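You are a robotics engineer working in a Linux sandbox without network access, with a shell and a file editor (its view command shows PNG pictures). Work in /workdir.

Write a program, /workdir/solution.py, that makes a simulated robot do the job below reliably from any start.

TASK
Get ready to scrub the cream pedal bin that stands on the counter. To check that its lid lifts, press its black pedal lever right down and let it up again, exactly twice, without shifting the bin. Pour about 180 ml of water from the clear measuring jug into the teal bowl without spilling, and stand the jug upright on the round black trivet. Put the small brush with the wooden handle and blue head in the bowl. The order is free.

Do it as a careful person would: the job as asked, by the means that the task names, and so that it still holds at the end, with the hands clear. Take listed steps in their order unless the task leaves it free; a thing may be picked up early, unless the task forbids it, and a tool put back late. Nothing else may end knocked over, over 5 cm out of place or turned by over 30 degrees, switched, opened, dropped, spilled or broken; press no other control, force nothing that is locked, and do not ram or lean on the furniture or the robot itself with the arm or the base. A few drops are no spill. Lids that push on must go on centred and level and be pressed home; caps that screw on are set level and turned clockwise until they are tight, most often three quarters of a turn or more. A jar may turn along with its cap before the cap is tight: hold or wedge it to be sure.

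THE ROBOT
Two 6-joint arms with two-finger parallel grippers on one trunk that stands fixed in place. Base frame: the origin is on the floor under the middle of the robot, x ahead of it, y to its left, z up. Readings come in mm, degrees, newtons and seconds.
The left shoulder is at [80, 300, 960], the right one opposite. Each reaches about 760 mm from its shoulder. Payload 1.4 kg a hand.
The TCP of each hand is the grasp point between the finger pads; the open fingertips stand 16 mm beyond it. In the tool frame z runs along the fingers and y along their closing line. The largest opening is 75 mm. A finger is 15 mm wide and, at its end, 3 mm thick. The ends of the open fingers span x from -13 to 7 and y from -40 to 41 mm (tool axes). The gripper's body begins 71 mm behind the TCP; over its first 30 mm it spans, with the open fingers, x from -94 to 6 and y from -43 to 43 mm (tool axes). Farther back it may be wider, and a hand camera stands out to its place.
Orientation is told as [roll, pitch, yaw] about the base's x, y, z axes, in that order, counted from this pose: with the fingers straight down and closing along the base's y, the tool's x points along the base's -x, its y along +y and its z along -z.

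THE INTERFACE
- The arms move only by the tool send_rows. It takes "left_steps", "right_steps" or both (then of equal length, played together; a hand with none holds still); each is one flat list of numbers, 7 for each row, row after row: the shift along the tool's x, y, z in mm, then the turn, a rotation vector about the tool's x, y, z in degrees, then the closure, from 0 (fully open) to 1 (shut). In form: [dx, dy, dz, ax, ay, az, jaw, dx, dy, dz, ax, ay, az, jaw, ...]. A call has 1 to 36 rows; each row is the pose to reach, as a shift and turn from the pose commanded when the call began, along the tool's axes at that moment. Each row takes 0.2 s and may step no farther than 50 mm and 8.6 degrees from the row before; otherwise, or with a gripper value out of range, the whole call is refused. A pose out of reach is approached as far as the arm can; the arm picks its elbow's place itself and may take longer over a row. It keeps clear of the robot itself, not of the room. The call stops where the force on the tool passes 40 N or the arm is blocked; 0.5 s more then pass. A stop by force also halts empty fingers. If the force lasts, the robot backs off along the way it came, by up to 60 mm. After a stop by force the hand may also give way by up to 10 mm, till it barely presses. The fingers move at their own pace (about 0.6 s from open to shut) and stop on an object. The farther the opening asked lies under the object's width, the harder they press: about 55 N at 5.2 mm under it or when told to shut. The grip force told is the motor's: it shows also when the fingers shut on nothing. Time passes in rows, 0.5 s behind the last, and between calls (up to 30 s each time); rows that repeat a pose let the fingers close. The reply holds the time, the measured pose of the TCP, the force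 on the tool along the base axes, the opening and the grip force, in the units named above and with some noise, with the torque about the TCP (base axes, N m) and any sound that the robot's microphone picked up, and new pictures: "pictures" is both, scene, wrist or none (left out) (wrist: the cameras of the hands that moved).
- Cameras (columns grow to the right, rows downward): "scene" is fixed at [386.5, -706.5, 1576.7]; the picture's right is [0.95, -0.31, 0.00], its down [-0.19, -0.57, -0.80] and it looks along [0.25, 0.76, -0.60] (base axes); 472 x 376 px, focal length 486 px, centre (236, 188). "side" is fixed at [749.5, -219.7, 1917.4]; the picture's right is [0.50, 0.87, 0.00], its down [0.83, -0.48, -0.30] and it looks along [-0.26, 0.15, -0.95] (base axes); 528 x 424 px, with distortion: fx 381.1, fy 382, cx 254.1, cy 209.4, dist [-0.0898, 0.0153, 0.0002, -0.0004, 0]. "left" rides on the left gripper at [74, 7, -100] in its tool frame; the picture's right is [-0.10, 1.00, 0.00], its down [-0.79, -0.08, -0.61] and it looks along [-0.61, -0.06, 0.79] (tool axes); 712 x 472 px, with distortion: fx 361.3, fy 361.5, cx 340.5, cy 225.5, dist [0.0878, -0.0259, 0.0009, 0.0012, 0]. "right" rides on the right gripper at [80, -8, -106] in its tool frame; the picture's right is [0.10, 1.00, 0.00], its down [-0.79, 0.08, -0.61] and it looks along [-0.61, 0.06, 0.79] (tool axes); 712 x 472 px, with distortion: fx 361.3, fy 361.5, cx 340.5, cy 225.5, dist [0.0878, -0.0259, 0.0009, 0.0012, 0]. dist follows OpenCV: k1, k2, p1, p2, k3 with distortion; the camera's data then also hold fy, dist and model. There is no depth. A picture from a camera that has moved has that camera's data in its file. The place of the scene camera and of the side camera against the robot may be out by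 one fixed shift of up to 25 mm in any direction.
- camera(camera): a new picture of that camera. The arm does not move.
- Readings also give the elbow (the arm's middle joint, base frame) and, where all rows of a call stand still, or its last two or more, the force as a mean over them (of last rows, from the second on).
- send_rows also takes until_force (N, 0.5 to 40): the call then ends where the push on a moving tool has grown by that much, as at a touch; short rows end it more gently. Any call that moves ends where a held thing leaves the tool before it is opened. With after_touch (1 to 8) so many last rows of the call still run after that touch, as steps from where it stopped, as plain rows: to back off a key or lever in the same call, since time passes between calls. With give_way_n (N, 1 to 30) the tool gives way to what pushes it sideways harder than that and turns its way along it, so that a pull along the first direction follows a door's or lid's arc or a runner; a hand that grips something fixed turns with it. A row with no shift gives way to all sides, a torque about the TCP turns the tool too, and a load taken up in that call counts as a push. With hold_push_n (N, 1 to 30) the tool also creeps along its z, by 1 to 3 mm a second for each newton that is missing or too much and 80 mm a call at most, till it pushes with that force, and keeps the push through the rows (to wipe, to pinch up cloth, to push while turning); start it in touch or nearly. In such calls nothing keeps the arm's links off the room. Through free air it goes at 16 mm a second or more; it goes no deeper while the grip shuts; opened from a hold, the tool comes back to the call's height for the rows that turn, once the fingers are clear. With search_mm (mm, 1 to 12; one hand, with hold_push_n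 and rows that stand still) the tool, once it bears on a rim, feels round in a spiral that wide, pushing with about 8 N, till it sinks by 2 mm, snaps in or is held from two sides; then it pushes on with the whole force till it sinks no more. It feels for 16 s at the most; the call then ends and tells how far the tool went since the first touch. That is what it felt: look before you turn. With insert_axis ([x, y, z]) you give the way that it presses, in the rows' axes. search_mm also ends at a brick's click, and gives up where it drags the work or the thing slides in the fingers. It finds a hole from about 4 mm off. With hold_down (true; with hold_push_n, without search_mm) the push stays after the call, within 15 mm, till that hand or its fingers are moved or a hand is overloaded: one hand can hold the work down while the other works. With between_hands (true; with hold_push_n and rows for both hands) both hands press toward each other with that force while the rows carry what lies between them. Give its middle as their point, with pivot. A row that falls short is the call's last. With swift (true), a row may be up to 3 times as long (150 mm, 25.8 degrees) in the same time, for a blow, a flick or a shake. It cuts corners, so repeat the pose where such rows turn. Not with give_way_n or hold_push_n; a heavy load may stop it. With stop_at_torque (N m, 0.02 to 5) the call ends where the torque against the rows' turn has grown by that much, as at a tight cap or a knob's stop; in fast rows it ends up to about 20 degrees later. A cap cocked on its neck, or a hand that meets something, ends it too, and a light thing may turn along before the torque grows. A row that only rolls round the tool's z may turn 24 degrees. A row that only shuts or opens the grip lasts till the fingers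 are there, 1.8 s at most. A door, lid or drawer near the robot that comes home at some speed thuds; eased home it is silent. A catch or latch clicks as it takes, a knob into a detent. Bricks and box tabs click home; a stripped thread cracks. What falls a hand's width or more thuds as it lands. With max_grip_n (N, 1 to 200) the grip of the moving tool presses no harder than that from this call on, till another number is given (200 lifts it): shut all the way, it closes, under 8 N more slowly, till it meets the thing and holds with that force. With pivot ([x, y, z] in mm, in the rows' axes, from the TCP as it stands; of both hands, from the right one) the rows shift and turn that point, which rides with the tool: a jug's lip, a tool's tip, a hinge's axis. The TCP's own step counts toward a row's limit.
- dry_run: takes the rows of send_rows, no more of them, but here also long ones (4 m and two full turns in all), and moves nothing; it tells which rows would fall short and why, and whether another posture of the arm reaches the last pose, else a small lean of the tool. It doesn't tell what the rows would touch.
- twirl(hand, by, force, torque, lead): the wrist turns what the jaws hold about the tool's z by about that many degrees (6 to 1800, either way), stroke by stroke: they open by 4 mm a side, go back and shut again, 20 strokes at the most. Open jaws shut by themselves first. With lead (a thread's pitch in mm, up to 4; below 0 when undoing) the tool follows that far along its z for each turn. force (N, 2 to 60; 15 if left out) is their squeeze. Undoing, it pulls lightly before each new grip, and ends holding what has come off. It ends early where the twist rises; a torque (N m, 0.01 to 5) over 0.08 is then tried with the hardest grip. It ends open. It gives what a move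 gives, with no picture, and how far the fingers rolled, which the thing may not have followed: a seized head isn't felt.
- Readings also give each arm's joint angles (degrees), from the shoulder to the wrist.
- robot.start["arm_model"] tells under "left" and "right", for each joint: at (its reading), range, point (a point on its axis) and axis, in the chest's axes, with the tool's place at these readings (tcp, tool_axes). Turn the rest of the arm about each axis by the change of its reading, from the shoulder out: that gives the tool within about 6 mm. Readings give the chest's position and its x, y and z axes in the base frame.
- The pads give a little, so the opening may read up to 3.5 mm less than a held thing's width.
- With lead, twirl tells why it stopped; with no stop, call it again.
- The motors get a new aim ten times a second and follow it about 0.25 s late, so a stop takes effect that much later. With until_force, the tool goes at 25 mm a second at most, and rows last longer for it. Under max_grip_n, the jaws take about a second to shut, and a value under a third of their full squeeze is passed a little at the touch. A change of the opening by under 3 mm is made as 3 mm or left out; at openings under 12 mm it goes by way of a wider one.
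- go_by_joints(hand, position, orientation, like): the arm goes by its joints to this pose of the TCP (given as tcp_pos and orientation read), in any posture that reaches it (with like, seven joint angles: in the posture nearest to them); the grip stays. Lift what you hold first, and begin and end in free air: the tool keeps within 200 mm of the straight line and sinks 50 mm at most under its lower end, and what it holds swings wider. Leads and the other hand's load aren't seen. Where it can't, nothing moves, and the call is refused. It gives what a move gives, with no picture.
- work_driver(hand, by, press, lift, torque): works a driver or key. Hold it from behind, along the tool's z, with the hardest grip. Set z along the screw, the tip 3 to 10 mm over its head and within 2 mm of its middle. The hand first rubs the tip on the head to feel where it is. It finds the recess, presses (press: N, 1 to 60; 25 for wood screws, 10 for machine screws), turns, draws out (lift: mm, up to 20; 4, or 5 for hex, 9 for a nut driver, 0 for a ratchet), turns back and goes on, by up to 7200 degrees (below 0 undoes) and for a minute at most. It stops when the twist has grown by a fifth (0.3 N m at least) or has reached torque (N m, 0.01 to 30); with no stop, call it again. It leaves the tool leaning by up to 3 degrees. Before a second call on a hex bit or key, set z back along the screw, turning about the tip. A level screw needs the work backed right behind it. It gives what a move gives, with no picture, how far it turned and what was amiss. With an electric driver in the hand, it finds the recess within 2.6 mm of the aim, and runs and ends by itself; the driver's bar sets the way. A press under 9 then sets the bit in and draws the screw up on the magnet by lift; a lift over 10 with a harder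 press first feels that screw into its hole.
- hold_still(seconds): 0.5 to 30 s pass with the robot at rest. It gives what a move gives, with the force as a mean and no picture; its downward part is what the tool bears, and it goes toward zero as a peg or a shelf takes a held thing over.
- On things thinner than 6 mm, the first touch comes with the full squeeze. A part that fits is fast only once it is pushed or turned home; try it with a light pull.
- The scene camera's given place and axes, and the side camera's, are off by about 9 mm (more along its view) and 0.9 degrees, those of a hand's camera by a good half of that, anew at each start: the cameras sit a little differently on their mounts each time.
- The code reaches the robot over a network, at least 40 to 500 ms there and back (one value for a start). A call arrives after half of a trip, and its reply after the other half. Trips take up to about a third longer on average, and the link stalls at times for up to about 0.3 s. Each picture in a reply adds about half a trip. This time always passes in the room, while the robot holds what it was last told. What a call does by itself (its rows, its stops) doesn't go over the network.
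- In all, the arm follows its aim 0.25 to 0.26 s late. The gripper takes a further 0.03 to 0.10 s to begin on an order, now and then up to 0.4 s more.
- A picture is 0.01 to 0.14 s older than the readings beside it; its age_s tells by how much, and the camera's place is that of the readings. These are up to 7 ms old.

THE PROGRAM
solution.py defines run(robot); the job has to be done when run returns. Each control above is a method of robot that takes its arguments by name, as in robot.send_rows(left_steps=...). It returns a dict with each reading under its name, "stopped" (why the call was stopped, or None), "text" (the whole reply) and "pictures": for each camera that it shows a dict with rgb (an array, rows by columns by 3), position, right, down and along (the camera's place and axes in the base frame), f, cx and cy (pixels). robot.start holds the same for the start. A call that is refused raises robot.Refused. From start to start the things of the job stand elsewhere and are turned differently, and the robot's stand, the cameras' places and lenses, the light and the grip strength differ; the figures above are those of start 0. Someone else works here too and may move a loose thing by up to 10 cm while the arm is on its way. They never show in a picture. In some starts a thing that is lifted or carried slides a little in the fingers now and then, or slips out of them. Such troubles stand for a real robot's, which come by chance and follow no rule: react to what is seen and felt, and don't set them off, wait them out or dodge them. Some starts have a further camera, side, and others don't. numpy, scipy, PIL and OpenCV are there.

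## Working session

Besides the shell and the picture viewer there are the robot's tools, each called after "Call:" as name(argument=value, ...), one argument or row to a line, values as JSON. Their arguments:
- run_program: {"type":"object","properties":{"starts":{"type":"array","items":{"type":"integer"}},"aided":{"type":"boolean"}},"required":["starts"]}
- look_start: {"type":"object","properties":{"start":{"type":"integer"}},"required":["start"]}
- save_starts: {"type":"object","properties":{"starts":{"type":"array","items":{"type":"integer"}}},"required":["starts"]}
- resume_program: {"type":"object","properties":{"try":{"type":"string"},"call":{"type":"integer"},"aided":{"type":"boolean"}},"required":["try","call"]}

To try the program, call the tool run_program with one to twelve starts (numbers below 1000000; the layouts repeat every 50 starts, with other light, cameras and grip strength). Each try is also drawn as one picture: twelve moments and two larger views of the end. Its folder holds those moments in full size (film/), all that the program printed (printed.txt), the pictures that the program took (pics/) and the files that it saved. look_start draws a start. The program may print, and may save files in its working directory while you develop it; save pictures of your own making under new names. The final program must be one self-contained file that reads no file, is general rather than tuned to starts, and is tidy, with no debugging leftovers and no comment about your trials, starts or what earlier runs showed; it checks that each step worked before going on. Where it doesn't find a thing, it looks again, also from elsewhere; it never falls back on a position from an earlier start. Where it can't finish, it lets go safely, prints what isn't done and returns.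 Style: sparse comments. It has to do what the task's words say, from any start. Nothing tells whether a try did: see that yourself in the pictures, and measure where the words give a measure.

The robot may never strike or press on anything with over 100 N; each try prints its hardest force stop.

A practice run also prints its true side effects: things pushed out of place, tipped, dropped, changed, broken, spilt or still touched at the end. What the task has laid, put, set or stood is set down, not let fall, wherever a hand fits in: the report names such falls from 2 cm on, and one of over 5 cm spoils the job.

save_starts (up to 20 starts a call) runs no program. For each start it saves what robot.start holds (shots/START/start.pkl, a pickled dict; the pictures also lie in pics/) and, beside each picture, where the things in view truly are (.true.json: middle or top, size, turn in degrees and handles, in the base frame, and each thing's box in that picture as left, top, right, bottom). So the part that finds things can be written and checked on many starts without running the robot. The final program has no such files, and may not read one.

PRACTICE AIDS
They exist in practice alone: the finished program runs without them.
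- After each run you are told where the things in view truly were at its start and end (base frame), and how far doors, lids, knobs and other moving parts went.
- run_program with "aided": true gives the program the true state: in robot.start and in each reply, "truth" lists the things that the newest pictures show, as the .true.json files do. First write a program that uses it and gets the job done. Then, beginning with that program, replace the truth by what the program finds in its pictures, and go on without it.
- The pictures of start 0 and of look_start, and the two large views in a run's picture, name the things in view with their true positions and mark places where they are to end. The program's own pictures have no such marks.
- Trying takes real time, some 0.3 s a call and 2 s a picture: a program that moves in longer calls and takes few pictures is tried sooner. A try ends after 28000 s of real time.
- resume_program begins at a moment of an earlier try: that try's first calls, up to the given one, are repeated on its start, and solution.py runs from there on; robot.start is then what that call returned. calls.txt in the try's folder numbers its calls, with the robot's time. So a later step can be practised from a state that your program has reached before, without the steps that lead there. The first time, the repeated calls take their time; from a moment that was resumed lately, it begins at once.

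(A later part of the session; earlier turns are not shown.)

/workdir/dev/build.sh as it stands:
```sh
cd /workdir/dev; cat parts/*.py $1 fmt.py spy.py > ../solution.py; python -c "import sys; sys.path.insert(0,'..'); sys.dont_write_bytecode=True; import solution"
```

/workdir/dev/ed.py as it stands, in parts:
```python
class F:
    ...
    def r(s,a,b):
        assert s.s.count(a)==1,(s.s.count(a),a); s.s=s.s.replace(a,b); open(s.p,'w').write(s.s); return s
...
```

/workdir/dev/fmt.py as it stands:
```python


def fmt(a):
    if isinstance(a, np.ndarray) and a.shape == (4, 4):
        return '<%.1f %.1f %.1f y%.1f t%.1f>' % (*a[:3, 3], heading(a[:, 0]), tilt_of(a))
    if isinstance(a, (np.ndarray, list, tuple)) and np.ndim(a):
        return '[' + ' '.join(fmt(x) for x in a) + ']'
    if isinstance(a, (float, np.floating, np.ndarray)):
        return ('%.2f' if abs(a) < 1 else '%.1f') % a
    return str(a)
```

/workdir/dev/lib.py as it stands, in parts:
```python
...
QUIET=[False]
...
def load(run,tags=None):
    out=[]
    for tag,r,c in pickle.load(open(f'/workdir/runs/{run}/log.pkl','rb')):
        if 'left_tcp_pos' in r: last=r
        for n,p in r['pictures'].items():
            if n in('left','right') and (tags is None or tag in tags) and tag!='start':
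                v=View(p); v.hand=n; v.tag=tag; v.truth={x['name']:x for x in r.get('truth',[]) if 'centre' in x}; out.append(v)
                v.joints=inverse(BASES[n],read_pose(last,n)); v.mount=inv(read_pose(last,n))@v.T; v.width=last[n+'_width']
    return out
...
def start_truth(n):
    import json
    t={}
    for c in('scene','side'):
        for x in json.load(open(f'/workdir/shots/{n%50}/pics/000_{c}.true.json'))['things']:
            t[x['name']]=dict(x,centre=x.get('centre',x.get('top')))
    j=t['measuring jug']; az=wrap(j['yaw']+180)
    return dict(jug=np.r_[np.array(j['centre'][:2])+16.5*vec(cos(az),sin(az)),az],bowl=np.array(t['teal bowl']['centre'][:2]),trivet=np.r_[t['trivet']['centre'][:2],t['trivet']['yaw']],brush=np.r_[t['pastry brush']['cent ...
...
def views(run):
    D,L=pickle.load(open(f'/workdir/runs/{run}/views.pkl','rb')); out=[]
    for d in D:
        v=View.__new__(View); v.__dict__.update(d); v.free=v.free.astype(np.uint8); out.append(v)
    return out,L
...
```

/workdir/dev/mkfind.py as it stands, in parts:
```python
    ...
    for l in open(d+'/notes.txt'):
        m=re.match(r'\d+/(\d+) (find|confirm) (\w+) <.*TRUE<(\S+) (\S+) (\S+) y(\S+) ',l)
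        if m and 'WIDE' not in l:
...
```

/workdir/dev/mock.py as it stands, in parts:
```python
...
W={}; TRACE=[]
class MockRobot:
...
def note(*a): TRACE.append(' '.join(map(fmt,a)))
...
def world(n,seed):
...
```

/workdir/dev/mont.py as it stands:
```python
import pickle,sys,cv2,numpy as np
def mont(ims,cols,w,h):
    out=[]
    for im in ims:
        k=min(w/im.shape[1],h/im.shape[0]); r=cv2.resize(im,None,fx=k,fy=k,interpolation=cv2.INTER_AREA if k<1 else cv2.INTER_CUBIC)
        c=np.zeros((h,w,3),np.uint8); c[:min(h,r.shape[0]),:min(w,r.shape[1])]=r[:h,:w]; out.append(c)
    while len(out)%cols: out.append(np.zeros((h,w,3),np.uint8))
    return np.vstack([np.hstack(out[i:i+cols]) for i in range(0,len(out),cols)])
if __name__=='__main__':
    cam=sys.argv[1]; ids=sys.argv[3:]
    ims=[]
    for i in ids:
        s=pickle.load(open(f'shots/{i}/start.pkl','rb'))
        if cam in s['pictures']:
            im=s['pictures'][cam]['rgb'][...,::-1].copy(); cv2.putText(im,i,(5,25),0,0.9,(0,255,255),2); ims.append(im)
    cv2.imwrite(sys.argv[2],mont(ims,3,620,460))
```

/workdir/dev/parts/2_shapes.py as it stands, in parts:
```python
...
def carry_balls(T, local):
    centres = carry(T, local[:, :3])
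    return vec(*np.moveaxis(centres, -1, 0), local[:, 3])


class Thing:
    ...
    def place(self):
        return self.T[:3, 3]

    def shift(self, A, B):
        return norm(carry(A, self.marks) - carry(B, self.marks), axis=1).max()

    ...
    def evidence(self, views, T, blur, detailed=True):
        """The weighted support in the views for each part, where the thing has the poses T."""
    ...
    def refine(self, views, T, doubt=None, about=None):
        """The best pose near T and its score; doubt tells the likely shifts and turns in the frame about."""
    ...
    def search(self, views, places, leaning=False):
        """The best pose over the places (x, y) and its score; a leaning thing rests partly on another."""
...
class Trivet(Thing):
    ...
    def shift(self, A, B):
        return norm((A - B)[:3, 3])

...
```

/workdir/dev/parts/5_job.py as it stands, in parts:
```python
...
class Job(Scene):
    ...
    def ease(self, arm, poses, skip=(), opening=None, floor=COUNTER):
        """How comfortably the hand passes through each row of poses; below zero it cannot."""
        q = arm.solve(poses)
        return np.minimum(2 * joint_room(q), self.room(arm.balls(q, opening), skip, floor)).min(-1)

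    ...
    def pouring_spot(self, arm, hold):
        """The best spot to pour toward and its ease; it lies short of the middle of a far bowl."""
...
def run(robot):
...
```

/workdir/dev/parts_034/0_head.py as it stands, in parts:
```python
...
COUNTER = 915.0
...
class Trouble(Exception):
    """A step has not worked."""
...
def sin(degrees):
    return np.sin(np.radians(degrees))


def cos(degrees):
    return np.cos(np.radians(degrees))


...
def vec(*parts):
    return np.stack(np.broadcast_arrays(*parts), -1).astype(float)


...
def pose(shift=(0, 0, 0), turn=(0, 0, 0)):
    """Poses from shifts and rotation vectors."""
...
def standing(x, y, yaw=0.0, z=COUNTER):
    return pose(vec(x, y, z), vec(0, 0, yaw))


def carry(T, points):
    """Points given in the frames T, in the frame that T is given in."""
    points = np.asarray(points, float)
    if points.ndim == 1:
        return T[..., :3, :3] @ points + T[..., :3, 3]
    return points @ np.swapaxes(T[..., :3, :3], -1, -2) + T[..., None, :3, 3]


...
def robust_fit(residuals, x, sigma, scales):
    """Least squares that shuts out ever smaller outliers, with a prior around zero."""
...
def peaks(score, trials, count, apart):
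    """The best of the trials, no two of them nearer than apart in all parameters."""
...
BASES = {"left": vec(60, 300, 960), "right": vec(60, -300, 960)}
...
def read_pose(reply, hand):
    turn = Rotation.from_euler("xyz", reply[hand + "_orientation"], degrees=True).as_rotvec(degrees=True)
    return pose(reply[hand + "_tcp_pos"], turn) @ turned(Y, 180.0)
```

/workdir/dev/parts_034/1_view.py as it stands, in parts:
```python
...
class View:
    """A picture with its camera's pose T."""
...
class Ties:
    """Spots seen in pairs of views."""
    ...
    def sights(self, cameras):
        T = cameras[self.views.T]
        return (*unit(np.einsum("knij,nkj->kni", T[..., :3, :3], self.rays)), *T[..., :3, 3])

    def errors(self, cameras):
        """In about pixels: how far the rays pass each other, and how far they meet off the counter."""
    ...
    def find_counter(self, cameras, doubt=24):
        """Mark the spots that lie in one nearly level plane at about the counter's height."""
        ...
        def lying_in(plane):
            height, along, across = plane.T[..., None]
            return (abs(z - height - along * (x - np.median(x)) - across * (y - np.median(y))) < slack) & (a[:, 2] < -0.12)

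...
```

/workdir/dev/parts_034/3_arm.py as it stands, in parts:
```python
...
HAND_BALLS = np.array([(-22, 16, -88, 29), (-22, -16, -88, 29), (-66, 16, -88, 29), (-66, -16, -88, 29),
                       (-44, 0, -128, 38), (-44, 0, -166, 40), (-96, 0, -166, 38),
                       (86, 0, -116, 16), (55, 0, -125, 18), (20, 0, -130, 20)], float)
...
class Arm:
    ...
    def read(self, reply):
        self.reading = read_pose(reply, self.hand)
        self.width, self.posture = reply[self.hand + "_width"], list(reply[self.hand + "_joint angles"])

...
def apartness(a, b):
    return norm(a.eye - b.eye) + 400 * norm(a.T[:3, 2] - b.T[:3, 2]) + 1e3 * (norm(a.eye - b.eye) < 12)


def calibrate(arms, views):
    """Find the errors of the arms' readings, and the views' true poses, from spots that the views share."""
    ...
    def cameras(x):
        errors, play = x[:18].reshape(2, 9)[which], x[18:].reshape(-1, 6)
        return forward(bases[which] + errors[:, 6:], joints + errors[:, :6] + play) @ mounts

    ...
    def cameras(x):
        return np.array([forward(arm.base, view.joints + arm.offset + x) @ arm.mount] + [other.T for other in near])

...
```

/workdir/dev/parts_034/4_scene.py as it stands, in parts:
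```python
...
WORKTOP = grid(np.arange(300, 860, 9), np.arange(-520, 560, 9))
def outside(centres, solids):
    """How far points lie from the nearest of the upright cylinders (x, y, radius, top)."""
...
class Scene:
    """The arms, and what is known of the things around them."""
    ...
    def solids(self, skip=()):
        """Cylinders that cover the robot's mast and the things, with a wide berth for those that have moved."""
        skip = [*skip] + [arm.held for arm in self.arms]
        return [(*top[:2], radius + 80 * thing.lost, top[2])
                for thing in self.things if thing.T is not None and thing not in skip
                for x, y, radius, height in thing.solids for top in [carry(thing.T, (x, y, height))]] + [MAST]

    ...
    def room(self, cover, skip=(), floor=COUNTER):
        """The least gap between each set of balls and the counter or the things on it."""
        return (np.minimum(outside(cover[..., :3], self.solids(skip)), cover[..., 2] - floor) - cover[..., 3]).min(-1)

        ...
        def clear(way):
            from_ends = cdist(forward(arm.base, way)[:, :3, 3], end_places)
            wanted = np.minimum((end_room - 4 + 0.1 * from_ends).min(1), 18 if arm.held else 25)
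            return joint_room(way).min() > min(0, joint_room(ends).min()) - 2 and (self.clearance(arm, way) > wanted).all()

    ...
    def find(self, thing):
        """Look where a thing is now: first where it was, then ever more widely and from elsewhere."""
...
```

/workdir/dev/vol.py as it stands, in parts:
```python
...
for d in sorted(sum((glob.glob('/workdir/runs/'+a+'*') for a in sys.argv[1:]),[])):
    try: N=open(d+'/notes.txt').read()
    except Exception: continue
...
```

View /workdir/view/a.png

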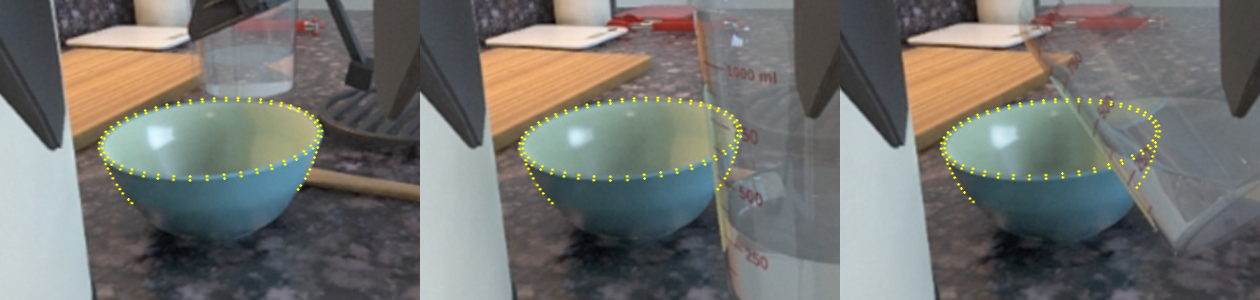

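```bash
cd /workdir/dev && cat > t70.py <<'E'
from lib import *
import re,os
QUIET[0]=True
CL=dict(bowl=Bowl,jug=Jug,brush=Brush,bin=Bin,trivet=Trivet)
def P(s):
    x,y,z,a=re.match(r'<(\S+) (\S+) (\S+) y(\S+)',s).groups(); return standing(float(x),float(y),float(a),float(z))
for d in sorted(sum((glob.glob('/workdir/runs/'+a+'*') for a in sys.argv[1:]),[])):
    if not os.path.exists(d+'/views.pkl'): continue
    N=open(d+'/notes.txt').read().splitlines(); V=None; last={}
    for l in N:
        m=re.match(r'\d+/(\d+) (find|approach|confirm) (\w+) (<.*?>) ?(\S*) ?(\S*)',l)
        if not m: continue
        if m[2]=='confirm' and 'WIDE' not in l and (float(m[5])<CL[m[3]].enough or float(m[6])>9) and m[3] in last:
            if V is None: V,_=views(os.path.basename(d))
            th=CL[m[3]](); th.T=last[m[3]]; v=V[int(m[1])]
            T,s=th.refine([v],th.T); T2,s2=th.refine([v],th.T,th.doubt/3); T3,s3=th.search([v],WORKTOP[norm(WORKTOP-th.place[:2],axis=1)<130])
            print(os.path.basename(d),m[1],m[3],'still %.2f tight %.2f/%.0f ref %.2f/%.0f wide %.2f/%.0f'%(th.evidence([v],th.T,.7).mean(),s2,th.shift(T2,th.T),s,th.shift(T,th.T),s3,th.shift(T3,th.T)),fmt(th.T),l[l.find('TRUE'):])
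        if m[2]!='confirm' or (m[3]=='bowl' and last.get('k')=='find'): last[m[3]]=P(m[4])
        if m[3]=='bowl': last['k']=m[2]
E
python t70.py 028 029 030 031 032 034
```

```text
028_start58 25 bowl still 0.21 tight 0.21/1 ref 0.21/4 wide 0.21/7 <533.4 22.1 914.1 y0.0 t0.0> TRUE<530 30 949 y-90 t0>
031_start64 42 brush still 0.00 tight 0.01/5 ref 0.15/22 wide 0.38/88 <520.3 -47.1 914.9 y0.3 t0.0> TRUE<611 -50 916 y3 t0>
031_start68 18 jug still 0.10 tight 0.13/6 ref 0.14/8 wide 0.27/150 <628.2 -153.0 911.7 y-20.3 t0.0> TRUE<630 -148 915 y90 t0>
031_start68 23 jug still -0.02 tight 0.09/11 ref 0.10/26 wide 0.24/139 <629.8 -153.8 912.0 y-15.6 t0.0> TRUE<630 -148 915 y90 t0>
032_start108 29 bowl still 0.20 tight 0.21/2 ref 0.21/2 wide 0.21/2 <532.3 22.9 914.9 y0.0 t0.0> TRUE<530 30 949 y-90 t0>
034_start155 25 bowl still 0.22 tight 0.22/1 ref 0.22/1 wide 0.22/1 <633.5 24.0 914.2 y0.0 t0.0> TRUE<630 30 949 y-90 t0>
034_start158 25 bowl still 0.19 tight 0.20/2 ref 0.22/14 wide 0.23/19 <531.1 22.5 911.8 y0.0 t0.0> TRUE<530 30 949 y-90 t0>
034_start158 32 bowl still 0.20 tight 0.20/1 ref 0.20/5 wide 0.21/11 <534.4 22.0 913.9 y0.0 t0.0> TRUE<530 30 949 y-90 t0>
```

```bash
cd /workdir && python - <<'E'
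import sys; sys.path.insert(0,'/workdir/dev'); from ed import F
F(4).r("""            note("confirm", thing.name, T, score, thing.shift(T, thing.T), "WIDE")
""","""            note("confirm", thing.name, T, score, thing.shift(T, thing.T), "WIDE")
            if thing.evidence([view], thing.T, 0.7).mean() > max(score - 0.05, 0.6 * thing.enough):
                return thing.T
""")
E
cat dev/ed.py; sed -n 1,200p dev/mock.py | cut -c1-220 | head -90
```

```text
class F:
    def __init__(s,n):
        import glob; s.p=glob.glob(f'/workdir/dev/parts/{n}_*.py')[0]; s.s=open(s.p).read()
    def r(s,a,b):
        assert s.s.count(a)==1,(s.s.count(a),a); s.s=s.s.replace(a,b); open(s.p,'w').write(s.s); return s
    def span(s,a,b,new):
        assert s.s.count(a)==1,(s.s.count(a),a); i=s.s.index(a); j=s.s.index(b,i+1) if b else len(s.s); s.s=s.s[:i]+new+s.s[j:]; open(s.p,'w').write(s.s); return s
exec(open("/workdir/dev/lib.py").read())
import traceback
W={}; TRACE=[]
class MockRobot:
    class Refused(Exception): pass
    def __init__(s,n): s.start=pickle.load(open(f'/workdir/shots/{n}/start.pkl','rb'))
    def send_rows(s,**k):
        (n,rows),=k.items(); r=np.array(rows).reshape(-1,7); assert len(r)<=36 and 0<=r[0,6]<=1
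        P=np.r_[np.eye(4)[None],pose(r[:,:3],r[:,3:6])]; D=inv(P[:-1])@P[1:]; assert norm(D[:,:3,3],axis=1).max()<50 and norm(turn_of(D),axis=1).max()<8.6
        W['rows']+=len(r); return dict(stopped=None,mock=1,text='')
    def go_by_joints(s,**k): return dict(stopped=None,mock=1,text='')
    hold_still=go_by_joints
_read=Arm.read
def read(self,reply):
    if 'mock' not in reply: return _read(self,reply)
    m=self.aim-self.offset; self.reading=forward(BASES[self.hand],m-droop(m)); self.width=self.opening
    if self.opening==0 and W.get('taking'): self.width=W['taking'].widths[0]+4
Arm.read=read
_take=Job.take
def take(self,arm,thing,*a): W['taking']=thing; _take(self,arm,thing,*a)
Job.take=take
_put=Job.put
def put(self,arm,T): W[arm.held.name]=T; _put(self,arm,T)
Job.put=put
def look(self,arm,anchored=True):
    v=View.__new__(View); v.T=arm.T@arm.mount; return v
Scene.look=look
Thing.search=lambda s,*a,**k:(W[s.name],.4)
Thing.refine=lambda s,v,T,*a,**k:((T if a else W[s.name]),.4)
Thing.evidence=lambda s,v,T,*a,**k:-norm((T-W[s.name])[...,:3,3],axis=-1)[...,None]*np.ones(2)
Thing.in_hand=lambda s,*a:None
Jug.water=lambda s,*a:250.
def bw(s,*a): return W['levels'].pop(0) if W['levels'] else 180.
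Bowl.water=bw
def survey(self):
    for arm in self.arms:
        p,yaw,lean,roll=SURVEY[0]; arm.move(pose((-10,0,max(0,COUNTER+55-arm.T[2,3])))@arm.T,tool(p*vec(1,arm.side,1),yaw,lean,roll))
        v=View(self.robot.start['pictures'][arm.hand]); v.joints,v.width=arm.joints,75; arm.adopt(v); arm.blank=v
    for t in self.things: t.T=W[t.name]
Scene.survey=survey
def note(*a): TRACE.append(' '.join(map(fmt,a)))
def pedal(a): return ''
def world(n,seed):
    t=start_truth(n); W.clear(); W.update(rows=0,levels=[130.] if seed>9 else [],jug=standing(*t['jug']),bowl=standing(*t['bowl']),trivet=standing(*t['trivet']),bin=standing(*t['bin']),brush=standing(*t['brush'])@pose(74
    if not seed: return ''
    if seed>=100:
        W['levels']=[]; d=pose(vec(seed//1000*10,seed%1000-500,0)-vec(*t['bowl'],0))
        for k in('jug','bowl','trivet','brush','bin'): W[k]=d@W[k]
        return ''
    r=np.random.default_rng(seed*100+n); C=dict(jug=Jug,bowl=Bowl,trivet=Trivet,brush=Brush,bin=Bin); name=['jug','bowl','trivet','brush'][seed%4]
    sol=lambda k,T:np.array([(*carry(T,(x,y,0))[:2],rad) for x,y,rad,h in C[k].solids])
    oth=np.concatenate([sol(k,W[k]) for k in C if k!=name])
    for i in range(999):
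        a=r.uniform(0,360); d=r.uniform(40,100)*vec(cos(a),sin(a),0); T=pose(d)@W[name]; s=sol(name,T)
        if (cdist(s[:,:2],oth[:,:2])-s[:,2:]-oth[:,2]).min()>0 and (s[:,0]-s[:,2]).min()>t['bowl'][0]-(200 if name=='brush' else 180) and (s[:,0]+s[:,2]).max()<t['bowl'][0]+185: W[name]=T; return f'{name}{d[:2].round()}'
    return 'none'
if __name__=='__main__':
  for seed in eval(sys.argv[2]):
    for n in eval(sys.argv[1]):
        try: w=world(n,seed)
        except KeyError: continue
        TRACE.clear(); t=time.time(); out=[]; _print=print; print=lambda *a:out.append(a[0])
        try: run(MockRobot(n))
        except Exception: out.append(traceback.format_exc()[-600:])
        print=_print
        tr=[l for l in TRACE if l.startswith('TROUBLE')]; shown=min([float(l.split()[3]) for l in TRACE if l.startswith('look_at')]); rt=max(int(l.split()[2]) for l in TRACE if l.startswith('route'))
        if out or tr or len(sys.argv)>3: print(n,seed,w,sorted({l[:42] for l in TRACE if l.startswith(('take_','lay '))}),{l.split()[-1] for l in TRACE if l.startswith(('pour ','stand '))},'%.0fs'%(time.time()-t),W['rows
        if sys.argv[-1]=='v': print('\n'.join(TRACE))
```

View /workdir/runs/034_start158/film.png

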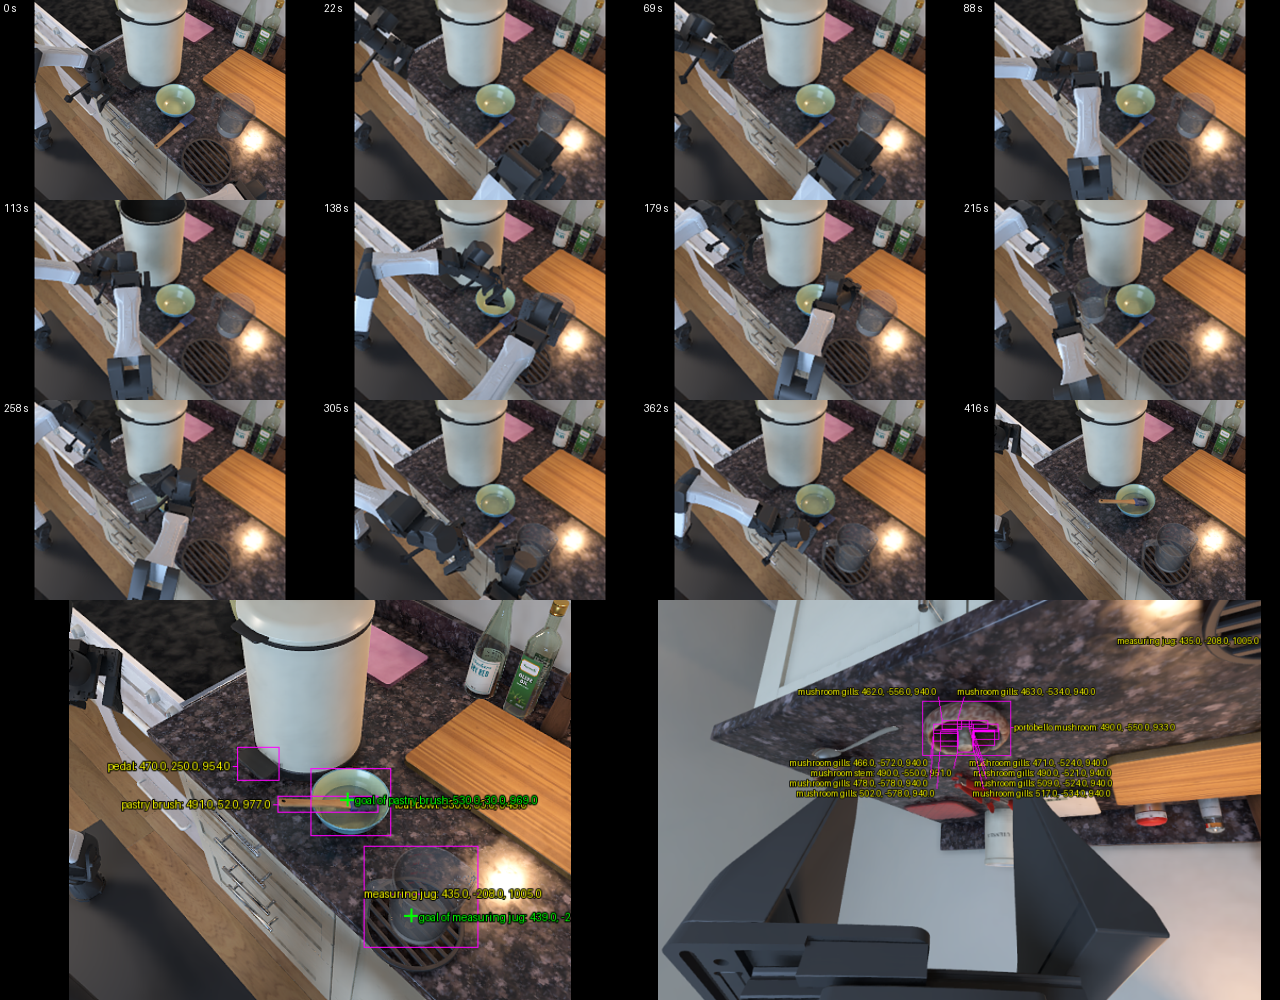

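```bash
cd /workdir/dev && python - <<'E'
from lib import *
for n in range(30):
    try: t=start_truth(n)
    except Exception as e: print(n,'err',e); continue
    b=t['bowl']; print(n,b.astype(int),'jug',(t['jug']-[*b,0]).round().astype(int),'triv',(t['trivet'][:2]-b).astype(int),'brush',(t['brush']-[*b,0]).astype(int),'bin',(t['bin']-b).astype(int))
E
```

```text
0 [630 -20] jug [ 115 -188   84] triv [ -70 -220] brush [-80 -78   0] bin [ 90 220]
1 [630  30] jug [ 100 -178   90] triv [ -79 -258] brush [-80 -78   0] bin [ 90 220]
2 [530  30] jug [ 100 -178   90] triv [ -89 -290] brush [-80 -78   0] bin [ 90 220]
3 [630  30] jug [ 111 -203   95] triv [ -83 -305] brush [ -71 -118   -3] bin [ 90 220]
4 [580 -20] jug [ 115 -204   91] triv [ -94 -227] brush [-80 -78   0] bin [ 90 220]
5 [630  30] jug [ 107 -313  -83] triv [ -70 -220] brush [-80 -78   0] bin [ 90 220]
6 [630  30] jug [ 100 -178   90] triv [ -83 -229] brush [-80 -78   0] bin [ 90 220]
7 [530  30] jug [ 100 -178   90] triv [ -78 -244] brush [-80 -78   0] bin [ 90 220]
8 [530  30] jug [  87 -215  -91] triv [ -91 -244] brush [-80 -78   0] bin [ 90 220]
9 [530  30] jug [ 100 -178   90] triv [ -82 -229] brush [-80 -78   0] bin [ 90 220]
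10 [530  30] jug [ 100 -178   90] triv [ -79 -308] brush [-80 -78   0] bin [ 90 220]
11 [580  80] jug [ 119 -196   90] triv [ -46 -250] brush [-80 -78   0] bin [ 90 220]
12 [580  80] jug [ 100 -178   90] triv [ -87 -288] brush [-80 -78   0] bin [ 90 220]
13 [630 -20] jug [ 100 -178   90] triv [ -89 -248] brush [-80 -78   0] bin [ 90 220]
14 [530  30] jug [ 100 -178   90] triv [ -73 -241] brush [-80 -78   0] bin [ 90 220]
15 [630  30] jug [ 100 -178   90] triv [ -85 -223] brush [-80 -78   0] bin [ 90 220]
16 [530 -20] jug [ 100 -178   90] triv [ -87 -269] brush [-80 -78   0] bin [ 90 220]
17 [630  30] jug [  99 -221   85] triv [ -96 -204] brush [-80 -78   0] bin [ 90 220]
18 [530  30] jug [ 100 -178   90] triv [ -82 -271] brush [-80 -78   0] bin [ 90 220]
19 [530  30] jug [ 100 -178   90] triv [ -81 -279] brush [-80 -78   0] bin [ 90 220]
20 [580  30] jug [ 100 -178   90] triv [ -72 -249] brush [-80 -78   0] bin [ 90 220]
21 [630  30] jug [ 100 -178   90] triv [ -89 -216] brush [-80 -78   0] bin [ 90 220]
22 [530  30] jug [ 116 -195   85] triv [ -86 -278] brush [-80 -78   0] bin [ 90 220]
23 [530  30] jug [ 100 -178   90] triv [ -92 -306] brush [-80 -78   0] bin [ 90 220]
24 [580 -20] jug [ 100 -178   90] triv [ -80 -286] brush [-128   -2  -83] bin [ 90 220]
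25 [530  30] jug [ 100 -178   90] triv [ -85 -248] brush [-80 -78   0] bin [ 90 220]
26 [630 130] jug [ 100 -178   90] triv [ -86 -297] brush [-80 -78   0] bin [ 90 220]
27 [480 -20] jug [ 100 -178   90] triv [ -83 -220] brush [-80 -78   0] bin [ 90 220]
28 [530  30] jug [ 100 -178   90] triv [ -79 -236] brush [-80 -78   0] bin [ 90 220]
29 [630  30] jug [ 122 -196   90] triv [ -58 -313] brush [-80 -78   0] bin [ 90 220]
```

```bash
cd /workdir/dev && cat > mock2.py <<'E'
import sys
A=sys.argv; sys.argv=['x']; __name__='m'
exec(open('/workdir/dev/mock.py').read())
C=dict(jug=Jug,bowl=Bowl,trivet=Trivet,brush=Brush,bin=Bin)
sol=lambda k,T:np.array([(*carry(T,(x,y,0))[:2],rad) for x,y,rad,h in C[k].solids])
for seed in eval(A[1]):
    r=np.random.default_rng(seed); n=int(r.integers(30)); world(n,0); name=A[2]; b=W['bowl'][:3,3]
    oth=np.concatenate([sol(k,W[k])*(vec(1,1,.6) if k=='bowl' and name=='brush' else 1) for k in C if k!=name])
    for i in range(9999):
        if name=='brush':
            yaw=r.choice([0,90,180,-90])+r.uniform(-10,10); c=b[:2]+vec(-80,-78)+r.uniform(-100,100,2); T=standing(*c,yaw)@pose(74*X)
        else:
            yaw=r.choice(eval(A[3]))+r.uniform(-10,10); c=b[:2]+vec(100,-195)+r.uniform((-30,-130),(25,20)); T=standing(*c,yaw)@pose(16.5*X)
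        s=sol(name,T)
        if (cdist(s[:,:2],oth[:,:2])-s[:,2:]-oth[:,2]).min()>8 and (s[:,0]-s[:,2]).min()>b[0]-(200 if name=='brush' else 180) and (s[:,0]+s[:,2]).max()<b[0]+185: W[name]=T; break
    TRACE.clear(); out=[]; _print=print; print=lambda *a:out.append(a[0])
    try: run(MockRobot(n))
    except Exception: out.append(traceback.format_exc()[-600:])
    print=_print
    tr={l for l in TRACE if l.startswith('TROUBLE')}
    print(seed,n,b[:2].astype(int),(c-b[:2]).astype(int),int(yaw),*sorted({l[5:48] for l in TRACE if l.startswith('take_'+name)}),*tr,*out,flush=True)
E
(python mock2.py "range(24)" brush > /tmp/m1.txt &  python mock2.py "range(24)" jug "[-90]" > /tmp/m2.txt; wait); cut -c1-200 /tmp/m1.txt /tmp/m2.txt
```

```text
0 25 [530  30] [ -7 -69] -6 brush left 14.5 [-162.0 0.00 50.0]
1 14 [530  30] [-174  -27] 90 brush left 39.1 [-135.0 180.0 60.0]
2 25 [530  30] [-48 -65] 175 brush right -36.0 [-135.0 180.0 10.0] TROUBLE the brush is out of reach Not done: putting the brush in the bowl (the brush is out of reach)
3 24 [580 -20] [ -84 -146] -1 brush right 23.8 [-135.0 0.00 45.0]
4 21 [630  30] [-126    7] -88 brush left 26.3 [-135.0 0.00 55.0]
5 20 [580  30] [ -68 -123] 171 brush left 1.4 [-90.0 180.0 55.0]
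6 13 [630 -20] [-80 -26] -96 brush right -36.0 [-135.0 180.0 10.0] TROUBLE the brush is out of reach Not done: putting the brush in the bowl (the brush is out of reach)
7 28 [530  30] [ -3 -76] 175 brush right -36.0 [-135.0 180.0 10.0] TROUBLE the brush is out of reach Not done: putting the brush in the bowl (the brush is out of reach)
8 21 [630  30] [-141  -15] -96 brush left 12.1 [-115.0 0.00 60.0]
9 12 [580  80] [-92 -81] 170 brush left 10.5 [-90.0 180.0 55.0]
10 23 [530  30] [-151  -28] 98 brush left 25.2 [-135.0 180.0 60.0]
11 4 [580 -20] [ -55 -104] 8 brush right -1.2 [-162.0 0.00 40.0]
12 18 [530  30] [-90 -40] -89 brush left -10.1 [-162.0 0.00 35.0] TROUBLE the brush is out of reach Not done: putting the brush in the bowl (the brush is out of reach)
13 26 [630 130] [-92 -14] 81 brush right -36.0 [-135.0 0.00 10.0] TROUBLE the brush is out of reach Not done: putting the brush in the bowl (the brush is out of reach)
14 4 [580 -20] [-87   0] -94 brush left -25.4 [-135.0 0.00 45.0] TROUBLE the brush is out of reach Not done: putting the brush in the bowl (the brush is out of reach)
15 27 [480 -20] [-63 -86] -6 brush left 25.6 [-135.0 0.00 40.0]
16 16 [530 -20] [-97 -42] -84 brush left 10.7 [-162.0 0.00 55.0]
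17 22 [530  30] [-147  -85] 83 brush left 39.1 [-135.0 180.0 60.0]
18 26 [630 130] [-154  -52] -87 brush left 22.9 [-135.0 0.00 55.0]
19 17 [630  30] [-35 -90] 172 brush left -36.0 [-135.0 180.0 10.0] TROUBLE the brush is out of reach Not done: putting the brush in the bowl (the brush is out of reach)
20 26 [630 130] [-155  -73] 89 brush left 28.6 [-90.0 180.0 60.0]
21 9 [530  30] [-138   -7] -80 brush left 21.7 [-135.0 0.00 40.0]
22 23 [530  30] [-162  -47] 83 brush left 39.1 [-135.0 180.0 60.0]
23 1 [630  30] [-85 -94] 184 brush left -36.0 [-135.0 180.0 10.0] TROUBLE the brush is out of reach Not done: putting the brush in the bowl (the brush is out of reach)
0 25 [530  30] [  72 -322] -94 jug [-26.0 -129.9 20.7 -138.7]
1 14 [530  30] [  77 -182] -80 jug [-11.4 -131.3 24.0 -137.9]
2 25 [530  30] [ 114 -311] -94 jug [-26.0 -129.8 20.7 -137.4]
3 24 [580 -20] [ 114 -237] -95 jug [-26.0 -130.3 34.7 -135.8]
4 21 [630  30] [ 123 -312] -89 jug [-26.0 -128.0 20.7 -135.1]
5 20 [580  30] [  98 -282] -83 jug [-26.0 -127.7 20.7 -137.0]
6 13 [630 -20] [  90 -268] -93 jug [-26.0 -128.8 20.7 -135.6]
7 28 [530  30] [ 112 -291] -82 jug [-26.0 -127.0 20.7 -138.1]
8 21 [630  30] [  87 -206] -80 jug [-26.0 -128.9 20.7 -135.7]
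9 12 [580  80] [ 103 -208] -94 jug [-26.0 -133.2 31.5 -134.1]
10 23 [530  30] [ 115 -302] -95 jug [-26.0 -130.4 28.7 -137.1]
11 4 [580 -20] [ 103 -320] -90 jug [-26.0 -126.7 20.7 -137.0]
12 18 [530  30] [  80 -298] -81 jug [-26.0 -126.5 20.7 -139.2]
13 26 [630 130] [ 114 -285] -82 jug [-26.0 -129.8 16.3 -134.7]
14 4 [580 -20] [ 108 -195] -92 jug [-26.0 -130.9 28.0 -135.7]
15 27 [480 -20] [  88 -318] -83 jug [-43.1 -124.3 20.7 -140.7]
16 16 [530 -20] [  75 -272] -91 jug [-41.8 -129.0 20.7 -138.8]
17 22 [530  30] [ 100 -269] -96 jug [-26.0 -131.6 30.8 -137.0]
18 26 [630 130] [  85 -312] -85 jug [-26.0 -130.1 17.5 -135.4]
19 17 [630  30] [  85 -315] -81 jug [-26.0 -125.5 20.7 -136.4]
20 26 [630 130] [  76 -246] -90 jug [-26.0 -132.7 13.3 -134.0]
21 9 [530  30] [ 109 -311] -87 jug [-26.0 -128.2 20.7 -138.0]
22 23 [530  30] [  74 -227] -96 jug [-26.0 -132.9 38.0 -137.0]
23 1 [630  30] [  77 -307] -87 jug [-26.0 -127.7 20.7 -136.3]
```

```bash
cd /workdir/dev && grep -h "take_brush" ../runs/03[0-4]*/notes.txt | awk '{print $3,$5,$6,$7}' | sort | uniq -c; grep "take_brush" ../runs/0*start{24,74,124}/notes.txt; grep -n "for along, yaw" parts_03*/5_job.py; python - <<'E'
from lib import *
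M=[]
for n in range(30):
    try: s=pickle.load(open(f'/workdir/shots/{n}/start.pkl','rb'))
    except Exception: continue
    M+=[(inv(read_pose(s,h))@View(s['pictures'][h]).T)[:3,3] for h in BASES]
M=np.array(M); print(M.min(0),M.max(0),M.mean(0))
E
```

```text
      3 left [-135.0 0.00 35.0]
     11 left [-135.0 0.00 40.0]
      4 left [-135.0 0.00 45.0]
      6 left [-135.0 0.00 50.0]
      5 left [-135.0 0.00 55.0]
      1 left [-150.0 0.00 50.0]
      3 left [-150.0 0.00 55.0]
      1 right [-135.0 0.00 50.0]
      1 right [-150.0 0.00 50.0]
      3 right [-150.0 0.00 55.0]
../runs/019_start24/notes.txt:123/40 take_brush left 21.9 [-135.0 0.00 45.0] 
../runs/034_start74/notes.txt:169/40 take_brush left 40.5 [-135.0 0.00 50.0] 
../runs/032_start124/notes.txt:165/42 take_brush left 25.3 [-135.0 0.00 45.0] 
parts_031/5_job.py:271:            for along, yaw, lean in grid((-150, -135, -115, -90), (0, 180), np.arange(10, 56, 5)):
parts_032/5_job.py:271:            for along, yaw, lean in grid((-150, -135, -115, -90), (0, 180), np.arange(10, 56, 5)):
parts_034/5_job.py:277:            for along, yaw, lean in grid((-162, -150, -135, -115, -90), (0, 180), np.arange(10, 61, 5)):
[  74.2   -8.6 -106.5] [ 80.2   8.4 -99.6] [  79.4   -0.1 -106. ]
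```

```bash
cd /workdir/dev && cat > t71.py <<'E'
from lib import *
import os,re
QUIET[0]=True
for d in sorted(sum((glob.glob('/workdir/runs/'+a+'*') for a in sys.argv[1:]),[])):
    if not os.path.exists(d+'/views.pkl'): continue
    V,_=views(os.path.basename(d)); V=V[:10]; n=int(d.split('start')[1])
    apart = np.array([[apartness(a, b) for a in V] for b in V])
    ties = Ties(V, sorted({(min(a, b), max(a, b)) for a in range(len(V)) for b in np.argsort(apart[a])[:5]}))
    C=np.array([v.T for v in V]); ties.find_counter(C); a,b,ea,eb=ties.sights(C)
    spot=(ea+a*((COUNTER-ea[:,2])/a[:,2])[:,None])[ties.on_counter]
    e=start_truth(n)['bowl'][0]-165
    print(n,len(spot),e,np.sort(spot[:,0])[[0,2,5,10,20]]-e,np.percentile(spot[:,0],[1,2])-e)
E
python t71.py 032 034 031 028
```

```text
17 482 465.0 [-24.4 -22.2 -19.3 -16.8 -14.9] [-19.6 -16.8]
26 591 465.0 [-27.4 -18.8 -17.5 -15.1 -12.2] [-17.  -13.5]
58 742 365.0 [-7.8  0.   1.1  2.7  7.6] [1.8 4.5]
77 1024 315.0 [13.3 15.1 18.5 21.4 28.1] [21.5 28.8]
61 629 415.0 [-14.2 -12.8  -8.7  -6.2  -4.1] [-8.4 -6.1]
62 645 415.0 [-16.1  -9.7  -7.8  -6.   -4.8] [-7.1 -5.3]
63 607 465.0 [-23.2 -14.  -13.7 -11.2  -9.3] [-13.2 -10.8]
64 651 365.0 [-10.4  -9.5  -9.1  -8.6  -3.9] [-9. -8.]
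65 533 465.0 [-25.8 -17.1 -16.6 -15.3 -13.5] [-16.6 -15.3]
66 728 365.0 [-12.4 -11.9 -11.   -9.3  -7.2] [-9.8 -8.8]
68 833 365.0 [-5.2 -3.5 -2.3 -1.4  1.2] [-1.7  0.8]
69 703 365.0 [-10.7  -9.   -6.5  -3.2   1.3] [-4.2 -0.4]
105 648 465.0 [-10.4  -6.5  -5.2  -4.2  -1.3] [-4.9 -3. ]
108 917 365.0 [-8.7 -6.1 -1.4  0.3  4.2] [-0.2  4.1]
118 995 365.0 [-7.9 -6.2 -2.9 -1.   3. ] [-1.   2.9]
124 729 415.0 [-12.7 -10.8  -9.2  -7.   -5.6] [-8.1 -6.1]
70 812 415.0 [-15.6 -13.6  -7.7  -5.6  -3.1] [-6.  -3.8]
71 577 465.0 [-26.8 -23.1 -21.8 -20.8 -19.3] [-21.7 -20.3]
72 887 365.0 [ 1.5  6.2  8.3  8.6 13.6] [ 8.6 10.2]
73 834 365.0 [-6.6 -5.1 -4.4 -3.  -0.2] [-3.3 -0.6]
155 604 465.0 [-17.8 -17.1  -9.2  -5.8  -3.7] [-8.9 -5.2]
158 760 365.0 [-1.  -0.2  2.7  4.8 11. ] [3.1 8.1]
67 629 465.0 [-21.9 -16.4 -14.7 -12.8 -10.1] [-13.2 -12.5]
74 741 415.0 [-12.4  -8.9  -7.4  -5.3  -2.3] [-6.9 -3.6]
75 1003 365.0 [-7.9 -3.5 -2.4  0.8  3.6] [0.8 3.6]
76 561 465.0 [-136.3  -16.9  -15.1  -11.7  -10.1] [-14.9 -11.6]
78 852 365.0 [-9.  -3.7 -1.1  1.5 10.7] [0.6 6.2]
79 545 465.0 [-27.5 -18.1 -15.9 -14.4 -11.6] [-15.7 -14.3]
```

```bash
cd /workdir && python - <<'E'
import sys; sys.path.insert(0,'/workdir/dev'); from ed import F
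F(1).r("""        self.on_counter = lying_in(peaks(lambda plane: lying_in(plane).mean(1), planes, 1, 1)[0])
""","""        self.on_counter = lying_in(peaks(lambda plane: lying_in(plane).mean(1), planes, 1, 1)[0])
        return x[self.on_counter]
""").r('''"""Mark the spots that lie in one nearly level plane at about the counter's height."""''','''"""Mark the spots that lie in one nearly level plane at about the counter's height; gives their x."""''')
F(3).r('''    """Find the errors of the arms' readings, and the views' true poses, from spots that the views share."""''','''    """Correct the arms' readings and the views' poses by spots that the views share; gives the counter's edge."""''').r("""        ties.find_counter(cameras(x))
        x = robust_fit(lambda x: ties.errors(cameras(x)), x, sigma, scales)
""","""        ahead = ties.find_counter(cameras(x))
        x = robust_fit(lambda x: ties.errors(cameras(x)), x, sigma, scales)
    if len(ahead) < 30:
        raise Trouble("the counter is not to be seen")
""").r("""len(ties.rays), ties.on_counter.sum())

""","""len(ties.rays), ties.on_counter.sum())
    return np.percentile(ahead, 1) - 20

""")
F(4).r("        calibrate(self.arms, self.known)","        self.edge = calibrate(self.arms, self.known)").r("""        self.known = []
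        self.random""","""        self.known, self.edge = [], 0.0
        self.random""")
F(5).r('''    def laying(self, yaw):''','''    def brush_ease(self, arm, poses, skip=()):
        """Like ease, but the fingers may touch the counter, and the camera may dip in front of it."""
        body = carry_balls(poses, HAND_BALLS)
        from_counter = np.maximum(body[..., 2] - COUNTER, self.edge - body[..., 0]) - body[..., 3]
        body_room = np.minimum(from_counter.min(-1), self.room(body, [self.brush], 0)).min(-1)
        return np.minimum(self.ease(arm, poses, [self.brush, *skip], 45, 0), body_room)

    def laying(self, yaw):''').r("self.ease(arm, self.laying(yaws) @ inv(hold), [self.brush, self.bowl], 40, 0)","self.brush_ease(arm, self.laying(yaws) @ inv(hold), [self.bowl])").r("self.ease(arm, brush.T @ stations, [brush], 45, 0)","self.brush_ease(arm, brush.T @ stations)").r("self.ease(arm, hands, [self.bowl], floor=0), from_bowl)","self.brush_ease(arm, hands, [self.bowl]), from_bowl)").r("(-162, -150, -135, -115, -90), (0, 180), np.arange(10, 61, 5)","(-162, -150, -135, -115, -90, -65), (0, 180), np.arange(0, 61, 5)")
E
cd dev; sed -i 's/^    for t in self.things: t.T=W\[t.name\]/&\n    self.edge=W["bin"][0,3]-255-25/' mock.py; (python mock2.py "range(24)" brush > /tmp/m1.txt &  python mock.py "range(30)" "[0]" a > /tmp/m2.txt; wait); cut -c1-100 /tmp/m1.txt; grep -o "^[0-9]* \|take_brush[^']*\|TROUBLE.*" /tmp/m2.txt | paste -sd' ' | sed 's/take_brush//g'
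```

```text
0 25 [530  30] [ -7 -69] -6 brush left 14.5 [-162.0 0.00 50.0]
1 14 [530  30] [-174  -27] 90 brush right 13.2 [-162.0 0.00 40.0]
2 25 [530  30] [-48 -65] 175 brush left -15.7 [-65.0 180.0 45.0] TROUBLE the brush is out of reach N
3 24 [580 -20] [ -84 -146] -1 brush right 23.8 [-135.0 0.00 45.0]
4 21 [630  30] [-126    7] -88 brush left 4.1 [-135.0 0.00 50.0]
5 20 [580  30] [ -68 -123] 171 brush left 0.63 [-65.0 180.0 50.0]
6 13 [630 -20] [-80 -26] -96 brush right -36.0 [-135.0 180.0 5.0] TROUBLE the brush is out of reach 
7 28 [530  30] [ -3 -76] 175 brush right -36.0 [-135.0 180.0 5.0] TROUBLE the brush is out of reach 
8 21 [630  30] [-141  -15] -96 brush left -3.8 [-135.0 0.00 50.0]
9 12 [580  80] [-92 -81] 170 brush left 8.0 [-65.0 180.0 50.0]
10 23 [530  30] [-151  -28] 98 brush left 11.4 [-65.0 180.0 45.0]
11 4 [580 -20] [ -55 -104] 8 brush right -1.2 [-162.0 0.00 40.0]
12 18 [530  30] [-90 -40] -89 brush left -10.1 [-162.0 0.00 35.0] TROUBLE the brush is out of reach 
13 26 [630 130] [-92 -14] 81 brush right -36.0 [-135.0 0.00 5.0] TROUBLE the brush is out of reach N
14 4 [580 -20] [-87   0] -94 brush left -25.4 [-135.0 0.00 45.0] TROUBLE the brush is out of reach N
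15 27 [480 -20] [-63 -86] -6 brush left 25.6 [-135.0 0.00 40.0]
16 16 [530 -20] [-97 -42] -84 brush left 5.4 [-162.0 0.00 50.0]
17 22 [530  30] [-147  -85] 83 brush left 11.4 [-65.0 180.0 45.0]
18 26 [630 130] [-154  -52] -87 brush left 17.7 [-135.0 0.00 45.0]
19 17 [630  30] [-35 -90] 172 brush left -18.0 [-65.0 180.0 60.0] TROUBLE the brush is out of reach 
20 26 [630 130] [-155  -73] 89 brush left -8.1 [-65.0 180.0 55.0] TROUBLE the brush is out of reach 
21 9 [530  30] [-138   -7] -80 brush left 21.7 [-135.0 0.00 40.0]
22 23 [530  30] [-162  -47] 83 brush right 12.6 [-115.0 0.00 45.0]
23 1 [630  30] [-85 -94] 184 brush left -18.0 [-65.0 180.0 60.0] TROUBLE the brush is out of reach N
0   right 38.1 [-135.0 0.00 55.0] 1   left 42.5 [-135.0 0.00 55.0] 2   left 21.7 [-135.0 0.00 40.0] 3   left 42.5 [-135.0 0.00 55.0] 4   right 23.8 [-135.0 0.00 45.0] 5   left 37.2 [-135.0 0.00 55.0] 6   left 42.5 [-135.0 0.00 55.0] 7   left 21.7 [-135.0 0.00 40.0] 8   left 21.7 [-135.0 0.00 40.0] 9   left 21.7 [-135.0 0.00 40.0] 10   left 21.7 [-135.0 0.00 40.0] 11   left 34.1 [-135.0 0.00 45.0] 12   left 34.1 [-135.0 0.00 45.0] 13   right 38.1 [-135.0 0.00 55.0] 14   left 21.7 [-135.0 0.00 40.0] 15   left 38.3 [-135.0 0.00 55.0] 16   left 32.6 [-135.0 0.00 45.0] 17   left 21.9 [-150.0 0.00 50.0] 18   left 21.7 [-135.0 0.00 40.0] 19   left 21.7 [-135.0 0.00 40.0] 20   left 26.0 [-135.0 0.00 45.0] 21   left 30.3 [-135.0 0.00 55.0] 22   left 21.7 [-135.0 0.00 40.0] 23   left 21.7 [-135.0 0.00 40.0] 24   left 18.6 [-162.0 0.00 45.0] 25   left 21.7 [-135.0 0.00 40.0] 26   left 45.1 [-135.0 0.00 50.0] 27   left 25.6 [-135.0 0.00 40.0] 28   left 21.7 [-135.0 0.00 40.0] 29   left 42.5 [-135.0 0.00 55.0]
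```

```bash
cd /workdir && python - <<'E'
import sys; sys.path.insert(0,'/workdir/dev'); from ed import F
F(5).r("0.1 * abs(along + 130)","0.006 * (along + 128) ** 2").r("""                ease = min(self.ease(arm, jug.T @ stations, [jug], 40) + 10, self.pouring_spot(arm, inv(stations[-1]))[1])
""","""                ease = self.ease(arm, jug.T @ stations, [jug], 40) + 10
                if self.bowl.T is not None:
                    ease = min(ease, self.pouring_spot(arm, inv(stations[-1]))[1])
""")
F(4).r("standing(600, 0) if","standing(*WORKTOP.mean(0)) if")
E
ls runs | wc -l; ls runs/*/notes.txt | wc -l; grep -H "TROUBLE" runs/*/notes.txt | sed 's/runs.//; s/.notes.txt:[0-9/]* TROUBLE//' | cut -c1-90 | uniq -c | tail -60
```

```text
81
62
      4 010_start2 the left arm stopped: stopped in row 2 (left hand): the arm was blocked (hand o
      1 010_start2 the jug is no longer where it was 
      2 010_start2 the bowl is no longer where it was 
      2 010_start2 the bowl is out of reach 
      1 014_start0 stopped in row 16 (right hand): the held thing left the tool; the commanded pos
      1 019_start17 stopped in row 2 (right hand): the arm was blocked; the commanded pose is now 
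      1 019_start26 stopped in row 2 (right hand): the arm was blocked; the commanded pose is now 
      1 019_start26 stopped in row 8 (right hand): the arm was blocked; the commanded pose is now 
      1 019_start26 the right arm cannot reach far enough 
      1 019_start26 the bowl is out of reach 
      4 019_start5 no water shows in the bowl 
      1 020_start26 stopped in row 12 (right hand): the arm was blocked; the commanded pose is now
      1 020_start26 stopped in row 11 (right hand): the arm was blocked; the commanded pose is now
      1 020_start26 stopped in row 4 (right hand): the arm was blocked; the commanded pose is now 
      2 021_start103 stopped in row 17 (left hand): the arm was blocked (hand on something outside
      2 021_start26 stopped in row 17 (left hand): the arm was blocked (hand on something outside)
      1 021_start26 stopped in row 22 (right hand): the arm was blocked; the commanded pose is now
      1 021_start26 stopped in row 13 (right hand): the arm was blocked; the commanded pose is now
      4 021_start26 stopped in row 9 (right hand): the arm was blocked; the commanded pose is now 
      1 021_start26 the trivet is not to be seen 
      2 021_start58 stopped in row 17 (left hand): the arm was blocked (hand on something outside)
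      2 021_start77 stopped in row 17 (left hand): the arm was blocked (hand on something outside)
      1 031_start64 the brush is no longer where it was 
      2 031_start68 the jug is no longer where it was 
      1 032_start105 stopped (right hand): the held thing left the tool; the commanded pose is now
     11 032_start105 the jug is not to be seen 
      6 032_start105 no water shows in the bowl 
      6 032_start105 the brush is out of reach 
      1 032_start108 the jug is not to be seen 
      1 033_start105 stopped in row 10 (left hand): the held thing left the tool; the commanded po
      1 034_start158 the bowl is no longer where it was 
      1 034_start75 the right arm fell short 
```

```bash
cd /workdir && cat > dev/e12.py <<'E'

# ---- experiment: falsify the program's belief once per thing, to exercise the re-looking
_find=Scene.find; _confirm=Scene.confirm; _survey=Scene.survey; DONE=set()
def falsify(self,thing):
    DONE.add(thing.name); r=np.random.default_rng(int(abs(self.arms[0].offset[5])*1e4)+len(DONE)); oth=self.solids([thing])
    for i in range(999):
        a=r.uniform(0,360); T=pose(r.uniform(25,95)*vec(cos(a),sin(a),0))@thing.T
        P=np.array([(*carry(T,(x,y,0))[:2],COUNTER,rad) for x,y,rad,h in thing.solids])
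        if (outside(P[:,:3],oth)-P[:,3]).min()>0 and (P[:,0]-P[:,3]).min()>self.edge and T[0,3]<(660 if thing is self.bowl else 760): break
    note('FALSIFY TROUBLE',thing.name,(T-thing.T)[:3,3]); thing.T=T; thing.views=[]
def find(self,thing):
    _find(self,thing)
    if thing.name in('jug','brush','bin') and thing.name not in DONE and TAG[0]!='any': falsify(self,thing)
def confirm(self,thing,view):
    T=_confirm(self,thing,view)
    if thing.name=='bowl' and 'bowl' not in DONE: falsify(self,thing); return thing.T
    return T
_stand=Job.stand_jug
def stand(self):
    if 'trivet' not in DONE: falsify(self,self.trivet)
    _stand(self)
Scene.find=find; Scene.confirm=confirm; Job.stand_jug=stand
E
sh dev/build.sh e12.py; rm -rf dev/parts_035; cp -r dev/parts dev/parts_035; cd dev; python mock.py "range(30)" "[0]" | cut -c1-200
```

```text
(no output)
```

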